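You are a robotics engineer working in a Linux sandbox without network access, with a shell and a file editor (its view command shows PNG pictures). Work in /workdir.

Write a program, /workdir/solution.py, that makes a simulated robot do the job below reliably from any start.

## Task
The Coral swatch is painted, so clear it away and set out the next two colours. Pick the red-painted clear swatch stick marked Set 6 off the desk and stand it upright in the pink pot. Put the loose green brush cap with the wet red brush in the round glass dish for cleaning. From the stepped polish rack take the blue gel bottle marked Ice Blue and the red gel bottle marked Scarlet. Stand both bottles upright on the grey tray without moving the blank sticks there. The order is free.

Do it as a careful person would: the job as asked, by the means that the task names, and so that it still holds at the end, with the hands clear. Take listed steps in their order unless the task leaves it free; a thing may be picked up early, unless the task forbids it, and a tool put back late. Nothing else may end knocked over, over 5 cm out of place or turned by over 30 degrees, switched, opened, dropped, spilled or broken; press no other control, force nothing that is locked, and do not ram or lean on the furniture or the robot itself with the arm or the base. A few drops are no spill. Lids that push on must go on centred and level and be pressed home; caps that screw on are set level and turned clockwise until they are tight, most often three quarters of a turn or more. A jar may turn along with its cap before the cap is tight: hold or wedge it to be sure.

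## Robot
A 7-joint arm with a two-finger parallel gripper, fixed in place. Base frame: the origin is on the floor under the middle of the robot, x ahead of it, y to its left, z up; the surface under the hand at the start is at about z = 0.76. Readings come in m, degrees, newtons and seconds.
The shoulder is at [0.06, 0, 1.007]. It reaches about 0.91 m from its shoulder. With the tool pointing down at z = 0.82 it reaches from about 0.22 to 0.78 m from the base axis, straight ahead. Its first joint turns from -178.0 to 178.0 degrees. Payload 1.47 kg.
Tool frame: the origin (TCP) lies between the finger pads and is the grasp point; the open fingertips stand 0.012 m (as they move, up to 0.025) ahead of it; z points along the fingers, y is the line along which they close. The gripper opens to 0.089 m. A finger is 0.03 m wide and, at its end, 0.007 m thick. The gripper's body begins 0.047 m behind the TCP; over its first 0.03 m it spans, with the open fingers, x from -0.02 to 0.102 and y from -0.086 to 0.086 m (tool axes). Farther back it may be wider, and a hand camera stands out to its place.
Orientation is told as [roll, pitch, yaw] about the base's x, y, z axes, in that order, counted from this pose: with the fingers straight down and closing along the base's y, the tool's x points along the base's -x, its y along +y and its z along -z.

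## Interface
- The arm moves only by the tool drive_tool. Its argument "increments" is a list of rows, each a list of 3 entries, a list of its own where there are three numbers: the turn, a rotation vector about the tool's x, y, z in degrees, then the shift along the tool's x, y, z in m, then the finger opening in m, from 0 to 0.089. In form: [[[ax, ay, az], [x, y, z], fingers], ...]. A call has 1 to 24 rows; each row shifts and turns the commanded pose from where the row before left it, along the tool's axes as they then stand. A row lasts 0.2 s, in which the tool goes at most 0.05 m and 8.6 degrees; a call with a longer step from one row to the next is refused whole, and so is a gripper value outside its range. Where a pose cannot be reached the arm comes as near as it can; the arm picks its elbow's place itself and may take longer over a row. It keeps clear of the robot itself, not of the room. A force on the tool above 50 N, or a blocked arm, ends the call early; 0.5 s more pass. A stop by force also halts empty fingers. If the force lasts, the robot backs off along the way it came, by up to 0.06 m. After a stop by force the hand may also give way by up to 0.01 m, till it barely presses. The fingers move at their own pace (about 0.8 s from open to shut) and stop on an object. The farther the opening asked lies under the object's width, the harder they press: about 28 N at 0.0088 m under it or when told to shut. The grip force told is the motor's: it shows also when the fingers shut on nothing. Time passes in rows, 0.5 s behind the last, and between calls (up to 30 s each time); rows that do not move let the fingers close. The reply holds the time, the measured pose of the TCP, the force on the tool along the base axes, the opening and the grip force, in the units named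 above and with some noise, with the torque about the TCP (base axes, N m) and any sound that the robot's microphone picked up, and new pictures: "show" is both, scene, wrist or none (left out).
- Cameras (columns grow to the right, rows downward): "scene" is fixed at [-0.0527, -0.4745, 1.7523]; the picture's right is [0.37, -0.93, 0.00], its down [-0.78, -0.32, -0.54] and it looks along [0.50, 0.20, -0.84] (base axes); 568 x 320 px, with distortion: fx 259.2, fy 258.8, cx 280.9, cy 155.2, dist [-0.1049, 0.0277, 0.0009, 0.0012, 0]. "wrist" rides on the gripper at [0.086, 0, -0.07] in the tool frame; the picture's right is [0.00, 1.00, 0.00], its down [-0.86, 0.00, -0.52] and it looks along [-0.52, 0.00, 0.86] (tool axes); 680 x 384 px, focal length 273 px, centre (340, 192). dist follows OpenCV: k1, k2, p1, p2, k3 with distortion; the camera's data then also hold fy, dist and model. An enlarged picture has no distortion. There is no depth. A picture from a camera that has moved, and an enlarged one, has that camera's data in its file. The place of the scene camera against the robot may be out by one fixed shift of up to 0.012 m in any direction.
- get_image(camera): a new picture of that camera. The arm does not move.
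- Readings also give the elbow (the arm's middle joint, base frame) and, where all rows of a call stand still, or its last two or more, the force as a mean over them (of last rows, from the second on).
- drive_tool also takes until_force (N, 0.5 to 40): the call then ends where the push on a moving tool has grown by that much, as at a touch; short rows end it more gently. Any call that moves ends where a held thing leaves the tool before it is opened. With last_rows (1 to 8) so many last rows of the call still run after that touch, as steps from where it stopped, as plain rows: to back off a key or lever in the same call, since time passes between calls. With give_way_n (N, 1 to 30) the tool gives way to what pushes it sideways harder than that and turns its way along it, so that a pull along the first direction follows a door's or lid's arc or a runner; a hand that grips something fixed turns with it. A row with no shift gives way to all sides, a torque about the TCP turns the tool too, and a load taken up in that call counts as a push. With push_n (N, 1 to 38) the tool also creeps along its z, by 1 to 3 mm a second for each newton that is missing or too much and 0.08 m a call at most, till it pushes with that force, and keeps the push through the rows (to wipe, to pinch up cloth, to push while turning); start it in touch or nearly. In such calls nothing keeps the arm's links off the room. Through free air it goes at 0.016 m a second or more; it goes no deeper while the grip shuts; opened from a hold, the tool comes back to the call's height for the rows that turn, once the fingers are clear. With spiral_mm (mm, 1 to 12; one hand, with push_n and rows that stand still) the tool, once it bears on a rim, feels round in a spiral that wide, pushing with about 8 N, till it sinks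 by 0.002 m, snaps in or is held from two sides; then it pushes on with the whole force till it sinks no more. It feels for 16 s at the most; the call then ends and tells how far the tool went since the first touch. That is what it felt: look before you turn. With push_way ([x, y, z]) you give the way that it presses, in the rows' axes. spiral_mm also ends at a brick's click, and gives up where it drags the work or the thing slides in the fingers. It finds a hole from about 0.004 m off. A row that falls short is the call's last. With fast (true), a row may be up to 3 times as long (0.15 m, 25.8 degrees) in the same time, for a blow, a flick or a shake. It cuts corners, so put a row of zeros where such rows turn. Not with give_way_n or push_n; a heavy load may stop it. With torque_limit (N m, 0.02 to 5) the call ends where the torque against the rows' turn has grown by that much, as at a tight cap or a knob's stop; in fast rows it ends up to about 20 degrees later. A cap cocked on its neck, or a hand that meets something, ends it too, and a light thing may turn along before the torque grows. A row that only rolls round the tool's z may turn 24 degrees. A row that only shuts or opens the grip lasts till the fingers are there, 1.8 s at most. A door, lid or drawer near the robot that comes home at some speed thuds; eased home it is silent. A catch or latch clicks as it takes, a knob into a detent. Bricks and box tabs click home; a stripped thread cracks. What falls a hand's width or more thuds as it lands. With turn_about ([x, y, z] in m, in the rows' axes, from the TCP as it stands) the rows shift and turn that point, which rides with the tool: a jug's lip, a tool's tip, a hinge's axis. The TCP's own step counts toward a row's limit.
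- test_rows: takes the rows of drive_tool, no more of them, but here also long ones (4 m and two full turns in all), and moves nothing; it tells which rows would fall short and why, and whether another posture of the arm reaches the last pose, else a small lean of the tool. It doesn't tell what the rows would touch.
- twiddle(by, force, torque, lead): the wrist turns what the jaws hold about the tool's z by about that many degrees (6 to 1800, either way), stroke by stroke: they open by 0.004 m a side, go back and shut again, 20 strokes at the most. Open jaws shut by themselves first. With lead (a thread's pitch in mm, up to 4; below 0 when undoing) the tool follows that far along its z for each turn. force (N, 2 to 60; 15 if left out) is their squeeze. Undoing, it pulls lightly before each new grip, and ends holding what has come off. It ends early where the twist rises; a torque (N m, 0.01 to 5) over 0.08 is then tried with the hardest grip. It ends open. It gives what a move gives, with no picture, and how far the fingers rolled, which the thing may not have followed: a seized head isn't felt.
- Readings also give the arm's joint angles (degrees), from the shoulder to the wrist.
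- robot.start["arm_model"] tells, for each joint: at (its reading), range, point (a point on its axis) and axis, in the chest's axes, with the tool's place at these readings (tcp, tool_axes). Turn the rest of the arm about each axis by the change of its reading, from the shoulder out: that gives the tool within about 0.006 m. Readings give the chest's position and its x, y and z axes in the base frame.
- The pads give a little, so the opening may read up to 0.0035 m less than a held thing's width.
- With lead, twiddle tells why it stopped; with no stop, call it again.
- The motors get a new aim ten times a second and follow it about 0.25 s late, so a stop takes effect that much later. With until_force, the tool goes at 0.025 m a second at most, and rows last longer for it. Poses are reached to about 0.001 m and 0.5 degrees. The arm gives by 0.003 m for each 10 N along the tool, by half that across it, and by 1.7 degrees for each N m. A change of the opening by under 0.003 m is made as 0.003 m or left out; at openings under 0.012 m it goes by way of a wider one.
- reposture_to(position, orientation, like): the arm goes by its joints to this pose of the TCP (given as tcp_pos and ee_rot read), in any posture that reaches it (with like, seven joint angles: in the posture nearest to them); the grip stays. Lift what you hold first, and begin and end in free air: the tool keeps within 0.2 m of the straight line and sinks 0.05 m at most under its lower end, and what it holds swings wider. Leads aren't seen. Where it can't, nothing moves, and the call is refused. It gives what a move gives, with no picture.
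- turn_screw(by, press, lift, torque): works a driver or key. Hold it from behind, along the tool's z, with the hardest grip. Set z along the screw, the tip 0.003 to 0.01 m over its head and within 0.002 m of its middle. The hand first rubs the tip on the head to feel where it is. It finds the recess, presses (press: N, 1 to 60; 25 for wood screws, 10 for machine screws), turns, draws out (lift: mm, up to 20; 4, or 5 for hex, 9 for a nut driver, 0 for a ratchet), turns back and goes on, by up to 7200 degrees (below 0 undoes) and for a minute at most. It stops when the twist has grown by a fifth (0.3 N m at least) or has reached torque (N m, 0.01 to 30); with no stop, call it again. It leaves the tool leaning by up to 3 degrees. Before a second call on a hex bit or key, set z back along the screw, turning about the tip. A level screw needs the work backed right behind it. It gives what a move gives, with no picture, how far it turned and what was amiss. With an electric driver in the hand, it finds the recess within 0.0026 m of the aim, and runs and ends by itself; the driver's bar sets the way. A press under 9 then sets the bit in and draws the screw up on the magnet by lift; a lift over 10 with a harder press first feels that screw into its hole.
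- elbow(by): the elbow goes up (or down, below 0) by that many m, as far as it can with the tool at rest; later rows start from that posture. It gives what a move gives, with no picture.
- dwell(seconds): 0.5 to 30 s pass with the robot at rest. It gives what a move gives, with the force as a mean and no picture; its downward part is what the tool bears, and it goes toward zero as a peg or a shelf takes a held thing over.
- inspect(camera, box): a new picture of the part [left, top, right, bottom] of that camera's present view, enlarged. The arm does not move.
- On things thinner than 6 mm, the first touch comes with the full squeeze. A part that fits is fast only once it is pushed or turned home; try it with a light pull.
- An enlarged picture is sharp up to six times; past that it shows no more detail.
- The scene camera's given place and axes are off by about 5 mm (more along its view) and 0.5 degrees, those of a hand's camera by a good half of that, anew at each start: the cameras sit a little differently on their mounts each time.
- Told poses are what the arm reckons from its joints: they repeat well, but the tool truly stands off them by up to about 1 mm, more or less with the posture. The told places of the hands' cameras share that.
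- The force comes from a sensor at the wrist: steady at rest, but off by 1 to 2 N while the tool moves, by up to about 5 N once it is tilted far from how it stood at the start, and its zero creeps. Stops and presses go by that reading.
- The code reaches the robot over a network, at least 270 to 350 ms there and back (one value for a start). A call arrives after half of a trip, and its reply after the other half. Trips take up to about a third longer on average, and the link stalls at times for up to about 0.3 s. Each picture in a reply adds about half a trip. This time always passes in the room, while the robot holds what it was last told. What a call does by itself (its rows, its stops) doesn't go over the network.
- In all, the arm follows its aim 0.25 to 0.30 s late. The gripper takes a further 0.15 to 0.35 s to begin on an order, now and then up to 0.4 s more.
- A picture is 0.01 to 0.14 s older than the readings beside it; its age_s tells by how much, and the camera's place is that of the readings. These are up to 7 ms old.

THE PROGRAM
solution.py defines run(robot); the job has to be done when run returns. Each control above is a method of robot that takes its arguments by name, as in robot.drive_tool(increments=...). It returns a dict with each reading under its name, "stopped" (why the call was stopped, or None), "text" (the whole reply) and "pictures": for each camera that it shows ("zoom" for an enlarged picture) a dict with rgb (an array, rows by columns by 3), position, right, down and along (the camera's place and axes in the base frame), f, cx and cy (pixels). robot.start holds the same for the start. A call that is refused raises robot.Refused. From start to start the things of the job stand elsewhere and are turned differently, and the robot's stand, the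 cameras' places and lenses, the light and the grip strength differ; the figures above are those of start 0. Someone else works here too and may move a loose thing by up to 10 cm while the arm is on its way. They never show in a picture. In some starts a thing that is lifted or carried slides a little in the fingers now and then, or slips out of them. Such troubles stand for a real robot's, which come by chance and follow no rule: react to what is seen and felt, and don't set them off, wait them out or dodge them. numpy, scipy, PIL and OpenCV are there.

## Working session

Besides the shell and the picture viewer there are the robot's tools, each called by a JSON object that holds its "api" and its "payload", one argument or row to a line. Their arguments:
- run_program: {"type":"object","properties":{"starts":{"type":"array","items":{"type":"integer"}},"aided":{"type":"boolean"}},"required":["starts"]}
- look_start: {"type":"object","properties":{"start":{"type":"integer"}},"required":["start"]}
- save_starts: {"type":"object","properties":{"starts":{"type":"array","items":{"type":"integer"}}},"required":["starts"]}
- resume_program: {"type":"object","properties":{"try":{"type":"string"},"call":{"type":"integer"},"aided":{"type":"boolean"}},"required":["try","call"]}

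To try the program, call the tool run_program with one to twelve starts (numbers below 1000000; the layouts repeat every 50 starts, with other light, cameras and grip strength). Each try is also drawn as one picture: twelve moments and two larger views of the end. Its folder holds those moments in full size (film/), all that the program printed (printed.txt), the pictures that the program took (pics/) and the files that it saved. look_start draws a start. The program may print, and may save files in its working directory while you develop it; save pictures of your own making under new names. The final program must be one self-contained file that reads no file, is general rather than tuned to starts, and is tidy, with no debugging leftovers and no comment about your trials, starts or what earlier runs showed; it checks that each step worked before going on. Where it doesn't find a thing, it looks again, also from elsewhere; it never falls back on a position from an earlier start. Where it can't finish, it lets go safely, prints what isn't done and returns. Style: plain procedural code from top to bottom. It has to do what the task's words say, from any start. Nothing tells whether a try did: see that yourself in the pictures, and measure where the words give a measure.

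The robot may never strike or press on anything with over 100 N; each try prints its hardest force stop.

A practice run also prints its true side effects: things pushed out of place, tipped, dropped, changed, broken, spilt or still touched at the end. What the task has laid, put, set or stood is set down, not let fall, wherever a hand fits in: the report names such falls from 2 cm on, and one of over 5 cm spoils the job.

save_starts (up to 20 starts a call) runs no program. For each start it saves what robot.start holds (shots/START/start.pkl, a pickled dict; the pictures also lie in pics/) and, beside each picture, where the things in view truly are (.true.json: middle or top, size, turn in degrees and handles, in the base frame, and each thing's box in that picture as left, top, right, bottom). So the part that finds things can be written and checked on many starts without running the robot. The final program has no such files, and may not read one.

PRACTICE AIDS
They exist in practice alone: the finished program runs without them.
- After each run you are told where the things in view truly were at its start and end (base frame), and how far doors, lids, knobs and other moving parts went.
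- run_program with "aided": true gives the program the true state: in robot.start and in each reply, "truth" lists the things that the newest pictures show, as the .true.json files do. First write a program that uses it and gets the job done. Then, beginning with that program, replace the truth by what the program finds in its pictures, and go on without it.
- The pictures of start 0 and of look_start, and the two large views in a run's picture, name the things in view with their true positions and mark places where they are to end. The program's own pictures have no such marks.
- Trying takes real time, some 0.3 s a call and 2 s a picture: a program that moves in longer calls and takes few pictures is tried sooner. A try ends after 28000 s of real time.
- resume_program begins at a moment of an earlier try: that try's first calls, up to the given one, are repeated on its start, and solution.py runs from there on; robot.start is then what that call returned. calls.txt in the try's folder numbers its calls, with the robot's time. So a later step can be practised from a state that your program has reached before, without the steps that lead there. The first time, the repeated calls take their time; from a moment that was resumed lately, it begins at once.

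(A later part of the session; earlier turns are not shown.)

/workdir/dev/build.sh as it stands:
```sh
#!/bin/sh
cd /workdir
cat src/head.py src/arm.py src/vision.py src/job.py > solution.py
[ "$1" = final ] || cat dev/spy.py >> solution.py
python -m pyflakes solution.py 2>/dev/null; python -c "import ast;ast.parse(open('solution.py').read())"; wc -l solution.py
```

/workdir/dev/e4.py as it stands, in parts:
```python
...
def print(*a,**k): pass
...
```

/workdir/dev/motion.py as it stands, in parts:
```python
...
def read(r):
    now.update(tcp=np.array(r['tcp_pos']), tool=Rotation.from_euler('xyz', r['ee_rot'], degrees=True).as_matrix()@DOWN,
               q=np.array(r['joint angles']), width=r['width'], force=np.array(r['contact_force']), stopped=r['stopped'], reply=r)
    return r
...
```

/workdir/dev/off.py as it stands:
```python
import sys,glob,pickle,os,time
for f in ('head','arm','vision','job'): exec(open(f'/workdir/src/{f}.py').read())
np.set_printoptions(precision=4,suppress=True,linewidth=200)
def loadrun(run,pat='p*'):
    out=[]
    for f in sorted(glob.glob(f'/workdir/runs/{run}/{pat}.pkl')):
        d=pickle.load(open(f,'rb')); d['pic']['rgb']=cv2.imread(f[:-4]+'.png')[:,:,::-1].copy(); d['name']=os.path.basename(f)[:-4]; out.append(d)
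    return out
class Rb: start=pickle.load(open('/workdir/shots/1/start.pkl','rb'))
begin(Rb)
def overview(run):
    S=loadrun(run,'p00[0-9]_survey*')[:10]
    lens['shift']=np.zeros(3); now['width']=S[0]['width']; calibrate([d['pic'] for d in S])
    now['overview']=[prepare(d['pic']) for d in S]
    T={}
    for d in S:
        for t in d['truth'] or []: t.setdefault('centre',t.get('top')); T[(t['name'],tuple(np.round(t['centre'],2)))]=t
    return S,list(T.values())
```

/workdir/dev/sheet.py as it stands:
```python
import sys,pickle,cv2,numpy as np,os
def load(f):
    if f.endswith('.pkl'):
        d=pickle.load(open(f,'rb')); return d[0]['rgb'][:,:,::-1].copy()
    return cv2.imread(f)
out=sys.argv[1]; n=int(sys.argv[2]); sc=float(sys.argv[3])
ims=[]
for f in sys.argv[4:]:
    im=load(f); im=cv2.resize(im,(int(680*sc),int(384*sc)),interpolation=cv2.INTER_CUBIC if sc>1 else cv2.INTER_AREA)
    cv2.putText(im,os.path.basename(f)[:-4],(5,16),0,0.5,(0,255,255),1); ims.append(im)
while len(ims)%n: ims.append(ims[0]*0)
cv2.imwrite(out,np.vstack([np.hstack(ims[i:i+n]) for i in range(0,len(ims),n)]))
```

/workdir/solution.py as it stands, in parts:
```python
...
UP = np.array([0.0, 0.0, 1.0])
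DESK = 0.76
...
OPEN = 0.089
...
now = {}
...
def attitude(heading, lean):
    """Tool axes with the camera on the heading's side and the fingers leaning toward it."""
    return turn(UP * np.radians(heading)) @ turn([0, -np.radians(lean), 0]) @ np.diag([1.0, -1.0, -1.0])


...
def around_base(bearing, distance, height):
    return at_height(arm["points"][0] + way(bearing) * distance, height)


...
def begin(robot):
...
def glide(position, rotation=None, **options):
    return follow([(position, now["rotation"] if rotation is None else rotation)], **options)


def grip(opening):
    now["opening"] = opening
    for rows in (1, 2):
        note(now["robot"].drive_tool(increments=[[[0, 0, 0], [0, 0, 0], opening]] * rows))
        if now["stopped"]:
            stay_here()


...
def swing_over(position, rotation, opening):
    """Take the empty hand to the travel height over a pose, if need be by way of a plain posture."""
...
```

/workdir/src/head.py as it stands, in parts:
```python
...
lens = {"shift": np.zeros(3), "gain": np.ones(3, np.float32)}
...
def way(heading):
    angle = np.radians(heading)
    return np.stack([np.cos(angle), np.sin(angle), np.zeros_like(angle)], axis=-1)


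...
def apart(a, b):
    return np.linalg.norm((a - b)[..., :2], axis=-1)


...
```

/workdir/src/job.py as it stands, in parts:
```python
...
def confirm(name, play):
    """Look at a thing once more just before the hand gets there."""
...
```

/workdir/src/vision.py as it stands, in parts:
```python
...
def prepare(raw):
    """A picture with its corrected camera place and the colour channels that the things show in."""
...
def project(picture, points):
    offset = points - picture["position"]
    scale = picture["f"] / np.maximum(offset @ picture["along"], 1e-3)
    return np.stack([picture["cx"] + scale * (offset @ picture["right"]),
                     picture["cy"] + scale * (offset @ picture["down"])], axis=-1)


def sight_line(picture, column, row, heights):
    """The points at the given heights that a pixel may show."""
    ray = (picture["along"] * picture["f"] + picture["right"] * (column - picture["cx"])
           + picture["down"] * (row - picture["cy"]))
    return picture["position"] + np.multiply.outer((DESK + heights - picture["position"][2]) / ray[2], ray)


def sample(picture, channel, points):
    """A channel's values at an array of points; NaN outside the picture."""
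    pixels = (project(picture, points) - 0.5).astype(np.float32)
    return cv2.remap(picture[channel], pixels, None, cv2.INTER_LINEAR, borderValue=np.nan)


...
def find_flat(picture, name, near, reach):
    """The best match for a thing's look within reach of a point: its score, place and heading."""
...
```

{"api": "run_program", "payload": {
  "starts": [54,56,50,55,61,63,64,65],
  "aided": true
}}

```text
start 54: the program ran to its end; ended at 376 s after 220 calls; force stops 0; side effects: none; picture: runs/032_start54/film.png
truly, at the start (base frame, m): swatch stick middle [0.247, -0.138, 0.762], turned 18.0 degrees; brush pot middle [0.422, -0.017, 0.798], turned 96.0 degrees; gel polish bottle middle [0.84, 0.179, 0.785], turned -121.0 degrees; swatch tray top [0.58, -0.595, 0.763], turned -90.0 degrees; gel polish bottle middle [0.908, 0.138, 0.817], turned -106.0 degrees; brush cap middle [0.566, -0.336, 0.768], turned 16.0 degrees; glass dish middle [0.447, -0.623, 0.775], turned 7.0 degrees; gel polish bottle middle [0.478, -0.177, 0.78], turned 98.0 degrees
truly, at the end (base frame, m): brush pot middle [0.422, -0.017, 0.798], turned 96.0 degrees; gel polish bottle middle [0.528, -0.635, 0.783], turned 172.0 degrees; swatch tray top [0.58, -0.595, 0.763], turned -90.0 degrees; gel polish bottle middle [0.525, -0.555, 0.783], turned -166.0 degrees; brush cap middle [0.449, -0.627, 0.782], turned 32.0 degrees; glass dish middle [0.447, -0.624, 0.775], turned 5.0 degrees; brush cap middle [0.525, -0.555, 0.797], turned -166.0 degrees; brush cap middle [0.528, -0.635, 0.797], turned 172.0 degrees; swatch stick middle [0.555, -0.597, 0.765], turned 86.0 degrees; swatch stick middle [0.582, -0.595, 0.765], turned 91.0 degrees; swatch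 tray middle [0.58, -0.595, 0.764], turned -90.0 degrees; swatch stick middle [0.609, -0.597, 0.765], turned 88.0 degrees; swatch stick middle [0.636, -0.595, 0.765], turned 93.0 degrees; brush cap middle [0.646, -0.421, 0.794], turned -89.0 degrees; brush cap middle [0.673, -0.42, 0.794], turned 3.0 degrees; cleanser pump middle [0.799, -0.58, 0.888], slid to -0.0 (shut 0.0, open 0.012)
truly, parts that move: gel polish box lid turns from 0 (shut) to 150 (open) degrees: -0 at the start, -0 to -0 on the way, -0 at the end; nail tip case lid turns from 0 (shut) to 115 (open) degrees: -0 at the start, -0 to -0 on the way, -0 at the end; ten second key slides from 0 (shut) to 2 (open) mm: -0 at the start, -0 to -0 on the way, -0 at the end; thirty second key slides from 0 (shut) to 2 (open) mm: -0 at the start, -0 to -0 on the way, -0 at the end; sixty second key slides from 0 (shut) to 2 (open) mm: -0 at the start, -0 to -0 on the way, -0 at the end; low heat key slides from 0 (shut) to 2 (open) mm: -0 at the start, -0 to -0 on the way, -0 at the end; cleanser pump slides from 0 (shut) to 12 (open) mm: -0 at the start, -0 to -0 on the way, -0 at the end
The job is done.
t 375.5 pics 62 cpu 33

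start 56: the program ran to its end; ended at 401 s after 242 calls; force stops 0; side effects: none; picture: runs/032_start56/film.png
truly, at the start (base frame, m): swatch stick middle [0.358, -0.372, 0.762], turned 171.0 degrees; brush pot middle [0.288, -0.048, 0.798], turned -81.0 degrees; gel polish bottle middle [0.84, 0.179, 0.785], turned -121.0 degrees; swatch tray top [0.58, -0.595, 0.763], turned -90.0 degrees; gel polish bottle middle [0.908, 0.138, 0.817], turned -106.0 degrees; brush cap middle [0.566, -0.336, 0.768], turned 16.0 degrees; glass dish middle [0.272, -0.543, 0.775], turned 130.0 degrees; gel polish bottle middle [0.549, -0.392, 0.78], turned -38.0 degrees
truly, at the end (base frame, m): brush pot middle [0.288, -0.048, 0.798], turned -81.0 degrees; gel polish bottle middle [0.528, -0.636, 0.783], turned 172.0 degrees; swatch tray top [0.58, -0.595, 0.763], turned -90.0 degrees; gel polish bottle middle [0.526, -0.555, 0.783], turned -165.0 degrees; brush cap middle [0.273, -0.547, 0.783], turned 22.0 degrees; glass dish middle [0.272, -0.543, 0.775], turned 130.0 degrees; brush cap middle [0.526, -0.555, 0.797], turned -165.0 degrees; brush cap middle [0.528, -0.636, 0.797], turned 172.0 degrees; swatch stick middle [0.555, -0.597, 0.765], turned 86.0 degrees; swatch stick middle [0.582, -0.595, 0.765], turned 91.0 degrees; swatch tray middle [0.58, -0.595, 0.764], turned -90.0 degrees; swatch stick middle [0.609, -0.597, 0.765], turned 88.0 degrees; swatch stick middle [0.636, -0.595, 0.765], turned 93.0 degrees; brush cap middle [0.646, -0.421, 0.794], turned -89.0 degrees; brush cap middle [0.673, -0.42, 0.794], turned 3.0 degrees; cleanser pump middle [0.799, -0.58, 0.888], slid to -0.0 (shut 0.0, open 0.012)
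truly, parts that move: gel polish box lid turns from 0 (shut) to 150 (open) degrees: -0 at the start, -0 to -0 on the way, -0 at the end; nail tip case lid turns from 0 (shut) to 115 (open) degrees: -0 at the start, -0 to -0 on the way, -0 at the end; ten second key slides from 0 (shut) to 2 (open) mm: -0 at the start, -0 to -0 on the way, -0 at the end; thirty second key slides from 0 (shut) to 2 (open) mm: -0 at the start, -0 to -0 on the way, -0 at the end; sixty second key slides from 0 (shut) to 2 (open) mm: -0 at the start, -0 to -0 on the way, -0 at the end; low heat key slides from 0 (shut) to 2 (open) mm: -0 at the start, -0 to -0 on the way, -0 at the end; cleanser pump slides from 0 (shut) to 12 (open) mm: -0 at the start, -0 to -0 on the way, -0 at the end
Setback with the cap: the cap has been moved.
The job is done.
t 400.9 pics 68 cpu 34

start 50: the program ran to its end; ended at 439 s after 274 calls; force stops 0; side effects: none; picture: runs/032_start50/film.png
truly, at the start (base frame, m): swatch stick middle [0.367, -0.412, 0.762], turned -35.0 degrees; brush pot middle [0.348, -0.155, 0.798], turned -79.0 degrees; gel polish bottle middle [0.84, 0.129, 0.785], turned -121.0 degrees; swatch tray top [0.58, -0.645, 0.763], turned -90.0 degrees; gel polish bottle middle [0.908, 0.088, 0.817], turned -106.0 degrees; brush cap middle [0.566, -0.386, 0.768], turned 16.0 degrees; glass dish middle [0.294, -0.673, 0.775], turned 95.0 degrees; marker pen middle [0.5, -0.111, 0.766], turned 17.0 degrees; marker cap middle [0.517, -0.162, 0.766], turned 17.0 degrees; gel polish box lid middle [0.614, -0.108, 0.779], turned to -0.0 degrees (shut 0.0, open 150.0); gel polish bottle middle [0.486, -0.307, 0.78], turned -140.0 degrees; gel polish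 box middle [0.616, -0.107, 0.769], turned -72.0 degrees; emery board middle [0.5, 0.13, 0.762], turned -82.0 degrees
truly, at the end (base frame, m): gel polish bottle middle [0.528, -0.687, 0.783], turned 170.0 degrees; swatch tray top [0.58, -0.645, 0.763], turned -90.0 degrees; gel polish bottle middle [0.525, -0.603, 0.783], turned -164.0 degrees; brush cap middle [0.295, -0.677, 0.783], turned 20.0 degrees; glass dish middle [0.294, -0.674, 0.775], turned 95.0 degrees; brush cap middle [0.525, -0.603, 0.797], turned -164.0 degrees; brush cap middle [0.528, -0.687, 0.797], turned 170.0 degrees; swatch stick middle [0.555, -0.647, 0.765], turned 86.0 degrees; swatch stick middle [0.582, -0.645, 0.765], turned 91.0 degrees; swatch tray middle [0.58, -0.645, 0.764], turned -90.0 degrees; swatch stick middle [0.609, -0.647, 0.765], turned 88.0 degrees; swatch stick middle [0.636, -0.645, 0.765], turned 93.0 degrees; brush cap middle [0.646, -0.471, 0.794], turned -89.0 degrees; brush cap middle [0.673, -0.47, 0.794], turned 3.0 degrees; cleanser pump middle [0.799, -0.63, 0.888], slid to -0.0 (shut 0.0, open 0.012); top coat bottle middle [0.673, -0.47, 0.78], turned 3.0 degrees
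truly, parts that move: gel polish box lid turns from 0 (shut) to 150 (open) degrees: -0 at the start, -0 to -0 on the way, -0 at the end; nail tip case lid turns from 0 (shut) to 115 (open) degrees: -0 at the start, -0 to -0 on the way, -0 at the end; ten second key slides from 0 (shut) to 2 (open) mm: -0 at the start, -0 to -0 on the way, -0 at the end; thirty second key slides from 0 (shut) to 2 (open) mm: -0 at the start, -0 to -0 on the way, -0 at the end; sixty second key slides from 0 (shut) to 2 (open) mm: -0 at the start, -0 to -0 on the way, -0 at the end; low heat key slides from 0 (shut) to 2 (open) mm: -0 at the start, -0 to -0 on the way, -0 at the end; cleanser pump slides from 0 (shut) to 12 (open) mm: -0 at the start, -0 to -0 on the way, -0 at the end; sanding bit turns from 0 (shut) to 360 (open) degrees: 0 at the start, 0 to 0 on the way, 0 at the end
The job is done.
t 439.1 pics 66 cpu 37

start 55: the program ran to its end; ended at 395 s after 246 calls; force stops 0; side effects: none; picture: runs/032_start55/film.png
truly, at the start (base frame, m): swatch stick middle [0.267, -0.139, 0.762], turned 105.0 degrees; brush pot middle [0.42, -0.076, 0.798], turned -173.0 degrees; gel polish bottle middle [0.84, 0.179, 0.785], turned -121.0 degrees; swatch tray top [0.58, -0.595, 0.763], turned -90.0 degrees; gel polish bottle middle [0.908, 0.138, 0.817], turned -106.0 degrees; brush cap middle [0.566, -0.336, 0.768], turned 16.0 degrees; glass dish middle [0.252, -0.579, 0.775], turned 142.0 degrees
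truly, at the end (base frame, m): brush pot middle [0.42, -0.076, 0.798], turned -173.0 degrees; gel polish bottle middle [0.529, -0.636, 0.783], turned 172.0 degrees; swatch tray top [0.58, -0.595, 0.763], turned -90.0 degrees; gel polish bottle middle [0.526, -0.553, 0.783], turned -165.0 degrees; brush cap middle [0.248, -0.583, 0.783], turned 98.0 degrees; glass dish middle [0.252, -0.579, 0.775], turned 142.0 degrees; brush cap middle [0.526, -0.553, 0.797], turned -165.0 degrees; brush cap middle [0.529, -0.636, 0.797], turned 172.0 degrees; swatch stick middle [0.555, -0.597, 0.765], turned 86.0 degrees; swatch stick middle [0.582, -0.595, 0.765], turned 91.0 degrees; swatch tray middle [0.58, -0.595, 0.764], turned -90.0 degrees; swatch stick middle [0.609, -0.597, 0.765], turned 88.0 degrees; gel polish bottle middle [0.532, -0.471, 0.78], turned 136.0 degrees; swatch stick middle [0.636, -0.595, 0.765], turned 93.0 degrees; brush cap middle [0.646, -0.421, 0.794], turned -89.0 degrees; brush cap middle [0.673, -0.42, 0.794], turned 3.0 degrees
truly, parts that move: gel polish box lid turns from 0 (shut) to 150 (open) degrees: -0 at the start, -0 to -0 on the way, -0 at the end; nail tip case lid turns from 0 (shut) to 115 (open) degrees: -0 at the start, -0 to -0 on the way, -0 at the end; ten second key slides from 0 (shut) to 2 (open) mm: -0 at the start, -0 to -0 on the way, -0 at the end; thirty second key slides from 0 (shut) to 2 (open) mm: -0 at the start, -0 to -0 on the way, -0 at the end; sixty second key slides from 0 (shut) to 2 (open) mm: -0 at the start, -0 to -0 on the way, -0 at the end; low heat key slides from 0 (shut) to 2 (open) mm: -0 at the start, -0 to -0 on the way, -0 at the end; cleanser pump slides from 0 (shut) to 12 (open) mm: -0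 at the start, -0 to -0 on the way, -0 at the end
The job is done.
t 395.2 pics 67 cpu 35

start 61: the program ran to its end; ended at 488 s after 325 calls; force stops 0; side effects: none; picture: runs/032_start61/film.png
truly, at the start (base frame, m): swatch stick middle [0.365, -0.074, 0.762], turned -108.0 degrees; brush pot middle [0.376, 0.278, 0.798], turned -87.0 degrees; gel polish bottle middle [0.84, 0.179, 0.785], turned -121.0 degrees; swatch tray top [0.58, -0.595, 0.763], turned -90.0 degrees; gel polish bottle middle [0.908, 0.138, 0.817], turned -106.0 degrees; brush cap middle [0.566, -0.336, 0.768], turned 16.0 degrees; glass dish middle [0.398, -0.619, 0.775], turned -54.0 degrees; marker pen middle [0.501, -0.061, 0.766], turned 17.0 degrees; emery board middle [0.5, 0.18, 0.762], turned -82.0 degrees; gel polish box lid middle [0.614, -0.058, 0.779], turned to -0.0 degrees (shut 0.0, open 150.0); marker cap middle [0.517, -0.112, 0.766], turned 17.0 degrees; gel polish box middle [0.616, -0.057, 0.769], turned -72.0 degrees; mixing cup middle [0.679, -0.039, 0.768], turned -90.0 degrees; jar lid middle [0.72, 0.15, 0.781], turned -90.0 degrees; nail buffer middle [0.708, -0.052, 0.779], turned -87.0 degrees; nail buffer middle [0.704, -0.051, 0.766], turned -86.0 degrees
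truly, at the end (base frame, m): gel polish bottle middle [0.528, -0.637, 0.783], turned 172.0 degrees; swatch tray top [0.58, -0.595, 0.763], turned -90.0 degrees; gel polish bottle middle [0.528, -0.555, 0.783], turned -167.0 degrees; brush cap middle [0.4, -0.623, 0.782], turned 28.0 degrees; glass dish middle [0.398, -0.62, 0.775], turned -54.0 degrees; brush cap middle [0.528, -0.555, 0.797], turned -167.0 degrees; brush cap middle [0.528, -0.637, 0.797], turned 172.0 degrees; swatch stick middle [0.555, -0.597, 0.765], turned 86.0 degrees; swatch stick middle [0.582, -0.595, 0.765], turned 91.0 degrees; swatch tray middle [0.58, -0.595, 0.764], turned -90.0 degrees; swatch stick middle [0.609, -0.597, 0.765], turned 88.0 degrees; swatch stick middle [0.636, -0.595, 0.765], turned 93.0 degrees; brush cap middle [0.646, -0.421, 0.794], turned -89.0 degrees; brush cap middle [0.673, -0.42, 0.794], turned 3.0 degrees; cleanser pump middle [0.799, -0.58, 0.888], slid to -0.0 (shut 0.0, open 0.012); base coat bottle middle [0.646, -0.421, 0.78], turned -89.0 degrees
truly, parts that move: gel polish box lid turns from 0 (shut) to 150 (open) degrees: -0 at the start, -0 to -0 on the way, -0 at the end; nail tip case lid turns from 0 (shut) to 115 (open) degrees: -0 at the start, -0 to -0 on the way, -0 at the end; ten second key slides from 0 (shut) to 2 (open) mm: -0 at the start, -0 to -0 on the way, -0 at the end; thirty second key slides from 0 (shut) to 2 (open) mm: -0 at the start, -0 to -0 on the way, -0 at the end; sixty second key slides from 0 (shut) to 2 (open) mm: -0 at the start, -0 to -0 on the way, -0 at the end; low heat key slides from 0 (shut) to 2 (open) mm: -0 at the start, -0 to -0 on the way, -0 at the end; cleanser pump slides from 0 (shut) to 12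 (open) mm: -0 at the start, -0 to -0 on the way, -0 at the end
Setback with the stick: the stick is no longer in sight.
Setback with the stick: the stick is no longer in sight.
Setback with the stick: the stick is no longer in sight.
Setback with the stick: the stick is no longer in sight.
Setback with the stick: the stick is no longer in sight.
Setback with the stick: the stick is no longer in sight.
Not done: the swatch stick is not standing in the pink pot.
t 487.6 pics 98 cpu 45

start 63: the program ran to its end; ended at 386 s after 228 calls; force stops 0; side effects: none; picture: runs/032_start63/film.png
truly, at the start (base frame, m): swatch stick middle [0.359, -0.307, 0.762], turned -16.0 degrees; brush pot middle [0.308, 0.127, 0.798], turned -106.0 degrees; gel polish bottle middle [0.84, 0.129, 0.785], turned -121.0 degrees; swatch tray top [0.58, -0.645, 0.763], turned -90.0 degrees; gel polish bottle middle [0.908, 0.088, 0.817], turned -106.0 degrees; brush cap middle [0.566, -0.386, 0.768], turned 16.0 degrees; glass dish middle [0.256, -0.56, 0.775], turned 35.0 degrees; marker pen middle [0.5, -0.111, 0.766], turned 17.0 degrees; marker cap middle [0.517, -0.162, 0.766], turned 17.0 degrees; gel polish box lid middle [0.614, -0.108, 0.779], turned to -0.0 degrees (shut 0.0, open 150.0); gel polish box middle [0.616, -0.107, 0.769], turned -72.0 degrees; gel polish bottle middle [0.596, -0.25, 0.78], turned 34.0 degrees; emery board middle [0.5, 0.13, 0.762], turned -82.0 degrees
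truly, at the end (base frame, m): brush pot middle [0.308, 0.127, 0.798], turned -106.0 degrees; gel polish bottle middle [0.527, -0.685, 0.783], turned 173.0 degrees; swatch tray top [0.58, -0.645, 0.763], turned -90.0 degrees; gel polish bottle middle [0.524, -0.604, 0.783], turned -164.0 degrees; brush cap middle [0.256, -0.564, 0.783], turned 18.0 degrees; glass dish middle [0.256, -0.561, 0.775], turned 35.0 degrees; brush cap middle [0.524, -0.604, 0.797], turned -164.0 degrees; brush cap middle [0.527, -0.685, 0.797], turned 173.0 degrees; swatch stick middle [0.555, -0.647, 0.765], turned 86.0 degrees; swatch stick middle [0.582, -0.645, 0.765], turned 91.0 degrees; swatch tray middle [0.58, -0.645, 0.764], turned -90.0 degrees; swatch stick middle [0.609, -0.647, 0.765], turned 88.0 degrees; swatch stick middle [0.636, -0.645, 0.765], turned 93.0 degrees; brush cap middle [0.673, -0.47, 0.794], turned 3.0 degrees; cleanser pump middle [0.799, -0.63, 0.888], slid to -0.0 (shut 0.0, open 0.012); base coat bottle middle [0.646, -0.471, 0.78], turned -89.0 degrees
truly, parts that move: gel polish box lid turns from 0 (shut) to 150 (open) degrees: -0 at the start, -0 to -0 on the way, -0 at the end; nail tip case lid turns from 0 (shut) to 115 (open) degrees: -0 at the start, -0 to -0 on the way, -0 at the end; ten second key slides from 0 (shut) to 2 (open) mm: -0 at the start, -0 to -0 on the way, -0 at the end; thirty second key slides from 0 (shut) to 2 (open) mm: -0 at the start, -0 to -0 on the way, -0 at the end; sixty second key slides from 0 (shut) to 2 (open) mm: -0 at the start, -0 to -0 on the way, -0 at the end; low heat key slides from 0 (shut) to 2 (open) mm: -0 at the start, -0 to -0 on the way, -0 at the end; cleanser pump slides from 0 (shut) to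 12 (open) mm: -0 at the start, -0 to -0 on the way, -0 at the end
The job is done.
t 386.3 pics 62 cpu 33

start 64: the program ran to its end; ended at 449 s after 272 calls; force stops 0; side effects: none; picture: runs/032_start64/film.png
truly, at the start (base frame, m): swatch stick middle [0.365, -0.232, 0.762], turned 127.0 degrees; brush pot middle [0.275, 0.242, 0.798], turned -173.0 degrees; gel polish bottle middle [0.84, 0.179, 0.785], turned -121.0 degrees; swatch tray top [0.58, -0.595, 0.763], turned -90.0 degrees; gel polish bottle middle [0.908, 0.138, 0.817], turned -106.0 degrees; brush cap middle [0.566, -0.336, 0.768], turned 16.0 degrees; glass dish middle [0.335, -0.369, 0.775], turned -81.0 degrees; brush cap middle [0.646, -0.421, 0.794], turned -89.0 degrees; marker cap middle [0.517, -0.112, 0.766], turned 17.0 degrees; gel polish bottle middle [0.632, -0.222, 0.78], turned 30.0 degrees; brush cap middle [0.673, -0.42, 0.794], turned 3.0 degrees; base coat bottle middle [0.646, -0.421, 0.78], turned -89.0 degrees; marker pen middle [0.501, -0.061, 0.766], turned 17.0 degrees; business card middle [0.667, -0.346, 0.76], turned -120.0 degrees
truly, at the end (base frame, m): brush pot middle [0.275, 0.242, 0.798], turned -173.0 degrees; gel polish bottle middle [0.53, -0.635, 0.783], turned 172.0 degrees; swatch tray top [0.58, -0.595, 0.763], turned -90.0 degrees; gel polish bottle middle [0.526, -0.553, 0.783], turned -165.0 degrees; brush cap middle [0.337, -0.372, 0.783], turned 35.0 degrees; glass dish middle [0.335, -0.369, 0.775], turned -81.0 degrees; brush cap middle [0.526, -0.553, 0.797], turned -165.0 degrees; brush cap middle [0.53, -0.635, 0.797], turned 172.0 degrees; swatch stick middle [0.555, -0.597, 0.765], turned 86.0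 degrees; swatch stick middle [0.582, -0.595, 0.765], turned 91.0 degrees; swatch tray middle [0.58, -0.595, 0.764], turned -90.0 degrees; swatch stick middle [0.609, -0.597, 0.765], turned 88.0 degrees; swatch stick middle [0.636, -0.595, 0.765], turned 93.0 degrees; brush cap middle [0.646, -0.421, 0.794], turned -89.0 degrees; brush cap middle [0.673, -0.42, 0.794], turned 3.0 degrees; cleanser pump middle [0.799, -0.58, 0.888], slid to -0.0 (shut 0.0, open 0.012)
truly, parts that move: gel polish box lid turns from 0 (shut) to 150 (open) degrees: -0 at the start, -0 to -0 on the way, -0 at the end; nail tip case lid turns from 0 (shut) to 115 (open) degrees: -0 at the start, -0 to -0 on the way, -0 at the end; ten second key slides from 0 (shut) to 2 (open) mm: -0 at the start, -0 to -0 on the way, -0 at the end; thirty second key slides from 0 (shut) to 2 (open) mm: -0 at the start, -0 to -0 on the way, -0 at the end; sixty second key slides from 0 (shut) to 2 (open) mm: -0 at the start, -0 to -0 on the way, -0 at the end; low heat key slides from 0 (shut) to 2 (open) mm: -0 at the start, -0 to -0 on the way, -0 at the end; cleanser pump slides from 0 (shut) to 12 (open) mm: -0 at the start, -0 to -0 on the way, -0 at the end
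Setback with the stick: the stick is no longer in sight.
Setback with the blue: stopped in row 6: the held thing left the tool; the commanded pose is now the measured one.
The job is done.
t 448.6 pics 77 cpu 37

start 65: the program ran to its end; ended at 1036 s after 659 calls; force stops 0; side effects: shade red tipped; picture: runs/032_start65/film.png
truly, at the start (base frame, m): swatch stick middle [0.328, -0.374, 0.762], turned 165.0 degrees; brush pot middle [0.425, 0.072, 0.798], turned -124.0 degrees; gel polish bottle middle [0.84, 0.179, 0.785], turned -121.0 degrees; swatch tray top [0.58, -0.595, 0.763], turned -90.0 degrees; brush cap middle [0.566, -0.336, 0.768], turned 16.0 degrees; glass dish middle [0.249, -0.272, 0.775], turned -96.0 degrees; gel polish bottle middle [0.587, -0.264, 0.78], turned 54.0 degrees
truly, at the end (base frame, m): brush pot middle [0.425, 0.072, 0.798], turned -124.0 degrees; gel polish bottle middle [0.529, -0.635, 0.783], turned 172.0 degrees; swatch tray top [0.58, -0.595, 0.763], turned -90.0 degrees; gel polish bottle middle [0.915, 0.155, 0.819], turned -117.0 degrees; brush cap middle [0.373, -0.296, 0.768], turned -107.0 degrees; glass dish middle [0.249, -0.272, 0.775], turned -96.0 degrees; brush cap middle [0.898, 0.23, 0.831], turned -70.0 degrees; brush cap middle [0.91, 0.182, 0.832], turned -83.0 degrees; brush cap middle [0.952, 0.186, 0.863], turned -79.0 degrees; brush cap middle [0.953, 0.233, 0.863], turned -117.0 degrees; brush cap middle [0.919, 0.164, 0.829], turned -117.0 degrees; brush cap middle [0.851, 0.141, 0.799], turned -59.0 degrees; brush cap middle [0.854, 0.234, 0.799], turned -92.0 degrees; brush cap middle [0.912, 0.096, 0.831], turned -98.0 degrees; brush cap middle [0.972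, 0.138, 0.863], turned -74.0 degrees; gel polish bottle middle [0.952, 0.186, 0.849], turned -79.0 degrees
truly, parts that move: gel polish box lid turns from 0 (shut) to 150 (open) degrees: -0 at the start, -0 to -0 on the way, -0 at the end; nail tip case lid turns from 0 (shut) to 115 (open) degrees: -0 at the start, -0 to -0 on the way, -0 at the end; ten second key slides from 0 (shut) to 2 (open) mm: -0 at the start, -0 to -0 on the way, -0 at the end; thirty second key slides from 0 (shut) to 2 (open) mm: -0 at the start, -0 to -0 on the way, -0 at the end; sixty second key slides from 0 (shut) to 2 (open) mm: -0 at the start, -0 to -0 on the way, -0 at the end; low heat key slides from 0 (shut) to 2 (open) mm: -0 at the start, -0 to -0 on the way, -0 at the end; cleanser pump slides from 0 (shut) to 12 (open) mm: -0 at the start, -0 to -0 on the way, -0 at the end
Setback with the stick: the stick is no longer in sight.
Setback with the cap: the arm fell short.
Setback with the cap: stopped in row 7: the held thing left the tool; the commanded pose is now the measured one.
Setback with the cap: the arm fell short.
Setback with the cap: the arm fell short.
Setback with the cap: the arm fell short.
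Setback with the cap: stopped in row 4: the held thing left the tool; the commanded pose is now the measured one.
Setback with the red: stopped in row 6: the held thing left the tool; the commanded pose is now the measured one.
Setback with the red: the red has been moved.
Setback with the red: the red is no longer in sight.
Setback with the red: the red is no longer in sight.
Setback with the red: the red is no longer in sight.
Setback with the red: the red is no longer in sight.
Not done: the brush cap is not in the glass dish; the Scarlet bottle is not on the tray.
t 1036.3 pics 189 cpu 68
```

```bash
cd /workdir
python dev/sm.py '032*' | cut -c1-330
```

```text
032_start50 di0.84 po0.55 st0.93 ca0.81 tr0.77 bl0.71 re0.73 | slide_stick@c46 pinch_0.045_25_0@c46 pinch_0.066_45@c101 foot33,1,72 foot32,-1,71 lean10(0.91)
     inhand ['-13. 1. 21. t52', '-19. -0. 23. t0', '-17. 0. 22. t0'] down ['0.825', '0.8234']
032_start54 di0.86 po0.66 st0.90 ca0.81 tr0.79 bl0.75 re0.74 | pinch_0.066_45@c46 foot32,1,72 foot32,2,71 lean11(0.89)
     inhand ['-15. 0. 20. t52', '-18. -1. 24. t0', '-17. 1. 22. t0'] down ['0.8255', '0.8236']
032_start55 di0.84 po0.69 st0.95 ca0.83 tr0.82 bl0.72 re0.76 | slide_stick@c46 pinch_0.045_25_180@c46 pinch_0.066_52@c73 left_the_tool@c86 foot28,-0,78 foot27,1,77 lean11(0.89)
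     inhand ['-13. -3. 22. t52', '-13. -2. 22. t52', '-17. -1. 25. t1', '-16. -2. 23. t0'] down ['0.8246', '0.8229']
032_start56 di0.83 po0.53 st0.91 ca0.74 tr0.82 bl0.73 re0.73 | pinch_0.066_52@c46 foot26,-0,77 foot26,-1,76 lean12(0.92) recover_cap@c103
     inhand ['-13. 0. 29. t52', '-17. 0. 23. t0', '-18. 0. 22. t0'] down ['0.8243', '0.824']
032_start61 di0.85 po0.85 st0.94!!!!!!!!!!!! ca0.76 tr0.80 bl0.74 re0.59 | pinch_0.066_52@c46 recover_stick@c56 pinch_0.066_52@c72 recover_stick@c82 pinch_0.066_52@c98 recover_stick@c108 pinch_0.066_52@c124 recover_stick@c134 pinch_0.066_52@c150 recover_stick@c160 pinch_0.066_52@c176 recover_stick@c186
     inhand ['-14. 0. 20. t50', '-18. 0. 23. t0', '-25. -0. 27. t0'] down ['0.8249', '0.8329']
032_start63 di0.83 po0.70 st0.83 ca0.80 tr0.77 bl0.72 re0.74 | pinch_0.066_52@c46 left_the_tool@c66 left_the_tool@c67 foot28,-0,78 foot27,-0,77 lean9(0.89)
     inhand ['-13. -0. 21. t52', '-15. -1. 23. t0', '-15. -0. 23. t0'] down ['0.8224', '0.8227']
032_start64 di0.81 po0.62 st0.95!! ca0.83 tr0.83 bl0.72 re0.74 | pinch_0.066_45@c46 recover_stick@c55 pinch_0.066_52@c71 foot26,1,76 foot26,-1,76 lean10(0.91) left_the_tool@c173 recover_blue@c173
     inhand ['-12. 0. 21. t50', '-15. -1. 23. t0', '-16. -1. 23. t0'] down ['0.8243', '0.8239']
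032_start65 di0.79 po0.71 st0.94!! ca0.71 tr0.78 bl0.70 re0.84!!!!!!!!!!!!!!! fa0.62!!!!!!!!!!!!!!!!!! | pinch_0.066_45@c46 recover_stick@c55 slide_stick@c71 pinch_0.045_25_0@c71 pinch_0.066_52@c126 left_the_tool@c147 foot27,2,77 foot26,1,77 lean13(0.89) recover_cap@c197 left_the_tool@c233 recover_cap@c233 recover_cap@c264 left_
     inhand ['-17. -0. 22. t1'] down ['0.8249']
```

```bash
cd /workdir && for r in 64 65; do grep -B2 " \. .*left the tool" runs/032_start$r/log.txt | grep " \. " | sed 's/  */ /g; s/ F \[[^]]*\]//; s/: the held.*//' | cut -c1-130; echo; done;  grep -B2 "! carry the arm fell" runs/032_start65/log.txt | sed 's/  */ /g; s/ F \[[^]]*\]//' | cut -c1-140 | head -4; grep "> carry" runs/032_start65/log.txt | sed -n 3p; awk '$2=="c46",$2=="c56"' runs/032_start61/log.txt | sed 's/  */ /g; s/ F \[[^]]*\]//' | cut -c1-150 | grep -v "> rec\|< rec"
```

```text
 294 c172 . drive 2 [0.8293 0.1768 0.8258] q [ -17. 64. 39. 72. -118. 13. 84.] w 0.0151 28.4 
 296 c173 . drive 8 [0.83 0.1776 0.8771] q [ -18. 58. 39. 76. -106. 13. 75.] w 0.0 23.2 stopped in row 6

 213 c145 . drive 1 [ 0.3135 -0.3723 0.7873] q [ -61. 15. -10. 142. 99. 47. -150.] w 0.0105 0.3 
 215 c146 . drive 1 [ 0.3134 -0.3723 0.7873] q [ -61. 15. -10. 143. 99. 47. -150.] w 0.0164 1.8 
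 217 c147 . drive 2 [ 0.3128 -0.3719 0.7873] q [ -61. 15. -10. 143. 100. 47. -151.] w 0.0105 3.0 stopped in row 2
 391 c232 . drive 5 [ 0.5705 -0.3485 0.9016] q [-28. 32. -8. 83. 4. 65. 41.] w 0.0151 24.5 
 394 c233 . drive 16 [ 0.4226 -0.3293 0.9016] q [ 18. 1. -58. 132. -11. 34. 37.] w 0.0048 0.0 stopped in row 7
 453 c266 . drive 24 [ 0.3197 -0.2809 0.9309] q [-102. -26. 40. 145. 49. 59. -103.] w 0.0151 25.0 
 459 c267 . drive 24 [ 0.3842 -0.2897 0.9304] q [ -98. -3. 49. 126. 19. 61. -117.] w 0.0151 23.9 
 464 c268 . drive 24 [ 0.4416 -0.2901 0.9316] q [ -93. 12. 57. 114. -5. 63. -131.] w 0.0048 0.0 stopped in row 21
 658 c374 . drive 5 [ 0.4234 -0.2547 0.9014] q [-31. -0. -4. 128. 0. 52. 21.] w 0.0151 22.1 
 660 c375 . drive 10 [ 0.3319 -0.2629 0.9007] q [ 7. -35. -51. 154. -49. 42. 49.] w 0.0057 0.0 stopped in row 4
 777 c451 . drive 2 [0.901 0.1345 0.8573] q [ -3. 68. 16. 56. -60. 4. 44.] w 0.0164 24.6 
 779 c452 . drive 8 [0.9007 0.1348 0.909 ] q [ -6. 62. 21. 59. -57. 9. 39.] w 0.0 20.8 stopped in row 6

 321 c196 . drive 5 [ 0.5698 -0.3486 0.8996] q [-29. 32. -7. 84. 4. 64. 39.] w 0.0151 21.9 
 325 c197 . drive 16 [ 0.2474 -0.2559 0.8993] q [-24. -60. -47. 177. -77. 34. 51.] w 0.0151 22.3 
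 325 c197 ! carry the arm fell short
--
  325 c197    > carry [ 0.5701 -0.3487  0.7885] R[-76.  -0.] 0.17 (0.33,0.56) False
 66 c46 PIC p015_stick_locate_rec_z
 66 c46 < find_flat pic stick [ 0.3738 -0.0551 0.761 ] 0.008 = {look=stick score=0.9416 place=[ 0.3741 -0.0551 0.761 ] heading=72.1} cpu 0.1
 66 c46 < locate = {look=stick score=0.9416 place=[ 0.3741 -0.0551 0.761 ] heading=72.1} cpu 8.9
 66 c46 > pinch 0.066 52
 70 c47 . drive 2 [ 0.3857 -0.057 0.9803] q [-10. -40. 0. 153. -0. 52. 0.] w 0.0888 0.0 
 74 c48 . repos 0 [ 0.3602 -0.0992 0.9801] q [ -91. -17. 38. 137. 48. 97. -142.] w 0.0888 0.0 
 75 c49 . drive 1 [ 0.3601 -0.099 0.9799] q [ -91. -17. 38. 137. 48. 97. -142.] w 0.0888 0.1 
 77 c50 . drive 1 [ 0.3601 -0.0991 0.9799] q [ -91. -17. 38. 137. 48. 97. -142.] w 0.0235 0.1 
 78 c51 . drive 2 [ 0.3601 -0.0991 0.9799] q [ -91. -17. 38. 137. 48. 97. -142.] w 0.0235 0.1 
 80 c52 . drive 5 [ 0.3598 -0.0986 0.8176] q [ -90. 11. 44. 145. 42. 64. -149.] w 0.0235 0.1 
 80 c52 > confirm stick 0.008
 80 c53 PIC p016_pinch_confirm_rec
 80 c53 < find_flat pic stick [ 0.3741 -0.0551 0.761 ] 0.12 = {look=stick score=0.7264 place=[ 0.3733 -0.0534 0.761 ] heading=71.1} cpu 0.7
 80 c54 PIC p017_pinch_confirm_rec_z
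 80 c54 < find_flat pic stick [ 0.3733 -0.0534 0.761 ] 0.008 = {look=stick score=0.7427 place=[ 0.3734 -0.0532 0.761 ] heading=71.5} cpu 0.1
 80 c55 PIC p018_pinch_confirm_rec
 80 c55 < find_flat pic stick [ 0.3741 -0.0551 0.761 ] 0.02 = {look=stick score=0.7233 place=[ 0.3733 -0.0534 0.761 ] heading=71.4} cpu 0.2
 80 c56 PIC p019_pinch_confirm_rec_z
```

```bash
cd /workdir && f1=$(ls runs/032_start61/*pinch_confirm_rec.png | head -1); f2=$(ls runs/032_start64/*pinch_confirm_rec.png | head -1); f3=$(ls runs/032_start65/*pinch_confirm_rec.png | head -1); f4=$(ls runs/032_start65/*red_locate_rec_z.png | sed -n 3p); python dev/sheet.py pics/a.png 2 0.8 $f1 $f2 $f3 $f4
```

```text
(no output)
```

View /workdir/pics/a.png

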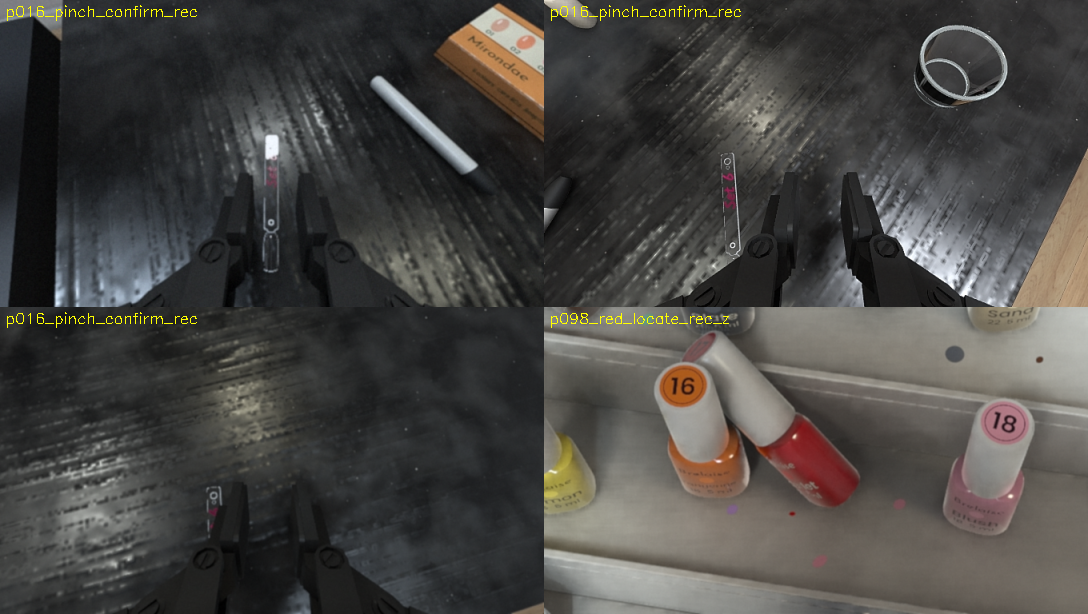

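```bash
cd /workdir
cat > dev/x6.py <<'EOF'

def _run(robot):
    print(sorted(robot.start.keys()))
    begin(robot)
    p=around_base(-30,0.36,0.04); R=attitude(-30,0)
    swing_over(p,R,OPEN); glide(p,R)
    for w in (0.089,0.08,0.072,0.064,0.05,0.036,0.024,0.01):
        grip(w); glide(p-UP*0.04,step=0.002,touch=2); print(w,round(now['tcp'][2]-DESK,4)); glide(p)
EOF
dev/build.sh; cat dev/x6.py >> solution.py
```

```text
1210 solution.py
```

{"api": "resume_program", "payload": {
  "try": "031_start116",
  "call": 58,
  "aided": true
}}

```text
start 116: the program ran to its end; ended at 147 s after 36 calls; force stops 0; side effects: shade blue tipped; shade blue was dropped, not set down; gel polish bottle was let fall 5 cm into its place; picture: runs/033_start116/film.png
truly, at the start (base frame, m): swatch stick middle [0.32, -0.296, 0.762], turned -107.0 degrees; brush pot middle [0.299, 0.122, 0.798], turned 35.0 degrees; gel polish bottle middle [0.84, 0.179, 0.785], turned -121.0 degrees; swatch tray top [0.58, -0.595, 0.763], turned -90.0 degrees; brush cap middle [0.566, -0.336, 0.768], turned 16.0 degrees; glass dish middle [0.323, -0.575, 0.775], turned -7.0 degrees; marker cap middle [0.517, -0.112, 0.766], turned 17.0 degrees; marker pen middle [0.501, -0.061, 0.766], turned 17.0 degrees; gel polish bottle middle [0.507, -0.473, 0.78], turned -127.0 degrees; brush cap middle [0.646, -0.421, 0.794], turned -89.0 degrees; gel polish box lid middle [0.614, -0.058, 0.779], turned to -0.0 degrees (shut 0.0, open 150.0); brush cap middle [0.673, -0.419, 0.794], turned 3.0 degrees; base coat bottle middle [0.646, -0.421, 0.78], turned -89.0 degrees; business card middle [0.667, -0.346, 0.76], turned -120.0 degrees; gel polish box middle [0.616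, -0.057, 0.769], turned -72.0 degrees; low heat key middle [0.757, -0.221, 0.851], slid to -0.0 (shut 0.0, open 0.002)
truly, at the end (base frame, m): swatch stick middle [0.32, -0.296, 0.762], turned -107.0 degrees; brush pot middle [0.299, 0.122, 0.798], turned 35.0 degrees; gel polish bottle middle [0.843, 0.2, 0.773], turned -159.0 degrees; swatch tray top [0.58, -0.595, 0.763], turned -90.0 degrees; brush cap middle [0.566, -0.336, 0.768], turned 16.0 degrees; glass dish middle [0.323, -0.575, 0.775], turned -7.0 degrees; gel polish box lid middle [0.614, -0.058, 0.779], turned to -0.0 degrees (shut 0.0, open 150.0); gel polish box middle [0.616, -0.057, 0.769], turned -72.0 degrees; gel polish bottle middle [0.507, -0.473, 0.78], turned -127.0 degrees; business card middle [0.667, -0.346, 0.76], turned -120.0 degrees; nail buffer middle [0.704, -0.051, 0.766], turned -86.0 degrees; nail buffer middle [0.708, -0.052, 0.779], turned -87.0 degrees; brush cap middle [0.646, -0.421, 0.794], turned -89.0 degrees; base coat bottle middle [0.646, -0.421, 0.78], turned -89.0 degrees; brush cap middle [0.673, -0.419, 0.794], turned 3.0 degrees; top coat bottle middle [0.673, -0.419, 0.78], turned 3.0 degrees
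truly, parts that move: gel polish box lid turns from 0 (shut) to 150 (open) degrees: -0 at the start, -0 to -0 on the way, -0 at the end; low heat key slides from 0 (shut) to 2 (open) mm: -0 at the start, -0 to -0 on the way, -0 at the end; ten second key slides from 0 (shut) to 2 (open) mm: -0 at the start, -0 to -0 on the way, -0 at the end; thirty second key slides from 0 (shut) to 2 (open) mm: -0 at the start, -0 to -0 on the way, -0 at the end; sixty second key slides from 0 (shut) to 2 (open) mm: -0 at the start, -0 to -0 on the way, -0 at the end; nail tip case lid turns from 0 (shut) to 115 (open) degrees: -0 at the start, -0 to -0 on the way, -0 at the end; cleanser pump slides from 0 (shut) to 12 (open) mm: -0 at the start, -0 to -0 on the way, -0 at the end
['arm_model', 'chest axes', 'chest position', 'clock', 'contact_force', 'ee_rot', 'elbow', 'finger_force', 'joint angles', "joints allow a turn about the tool's z of", 'pictures', 'stopped', 'tcp_pos', 'text', 'torque', 'truth', 'width']
0.089 0.012
0.08 0.0154
0.072 0.0181
0.064 0.0201
0.05 0.0224
0.036 0.0244
0.024 0.0251
0.01 0.0251
t 146.9 pics 0 cpu 0
```

```bash
cd /workdir && cat > dev/ev8.py <<'EOF'
exec(open('/workdir/dev/off.py').read())
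def sides(picture, place, heading):
    x, y = np.meshgrid(np.linspace(0.019, 0.045, 27), np.linspace(-0.011, 0.011, 45))
    light = np.nan_to_num(sample(picture, "light", place + x[..., None] * way(heading) + y[..., None] * way(heading + 90)))
    steps = np.abs(np.median(light[2:] - light[:-2], axis=1))
    return min(steps[3:11].max(), steps[-11:-3].max())
tiles=[]
for run,name in (('031_start116','red'),('031_start115','red'),('031_start116','blue'),('031_start115','blue'),('031_start113','blue')):
    n=0
    for d in loadrun(run,'p*triangulate*_z'):
        lens.update(d['lens']); pic=prepare(d['pic'])
        l=[t for t in d['truth'] or [] if t['name']=='gel polish bottle' and t.get('tilt',0)>20]
        p0=sight_line(pic,pic['cx'],pic['cy'],0.03)
        if not l or pic[name].max()<0.3: continue
        t=min(l,key=lambda t:apart(np.array(t['centre']),p0)); c=np.array(t['centre'])
        if apart(c,p0)>0.04: continue
        f=find_flat(pic,'fallen '+name,c,0.012)
        if f['score']<0.5 or n>=3: continue
        n+=1
        print(run[-3:],d['name'][:4],name,'%.2f'%f['score'],c,f['place'],round(f['heading']),'trueyaw+-90',t['yaw'],[round(float(max(sides(pic,f['place'],f['heading']+e+o) for o in (-4,0,4))),2) for e in (0,180)])
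        if n<3:
            x,y=np.meshgrid(np.linspace(-0.055,0.055,440),np.linspace(-0.025,0.025,200))
            px=(project(pic,f['place']+x[...,None]*way(f['heading'])+y[...,None]*way(f['heading']+90))-0.5).astype(np.float32)
            tiles.append(cv2.remap(d['pic']['rgb'][:,:,::-1].copy(),px,None,cv2.INTER_LINEAR))
print(t)
tiles=tiles[:6]; cv2.imwrite('/workdir/pics/a.png',np.vstack([np.hstack(tiles[i:i+2]) for i in range(0,len(tiles)-1,2)]))
EOF
python dev/ev8.py
```

```text
115 p059 red 0.62 [0.828 0.089 0.776] [0.83   0.0949 0.776 ] 90 trueyaw+-90 103.0 [0.03, 0.15]
116 p025 blue 0.79 [0.843 0.2   0.773] [0.8485 0.1933 0.773 ] 111 trueyaw+-90 -159.0 [0.36, 0.02]
113 p031 blue 0.82 [0.775 0.078 0.768] [0.7755 0.0834 0.768 ] 119 trueyaw+-90 29.0 [0.02, 0.46]
{'name': 'gel polish bottle', 'centre': [0.445, 0.053, 0.768], 'size': [0.022, 0.016, 0.04], 'yaw': -174.0, 'tilt': 90, 'foot_top_z': [0.76, 0.776]}
```

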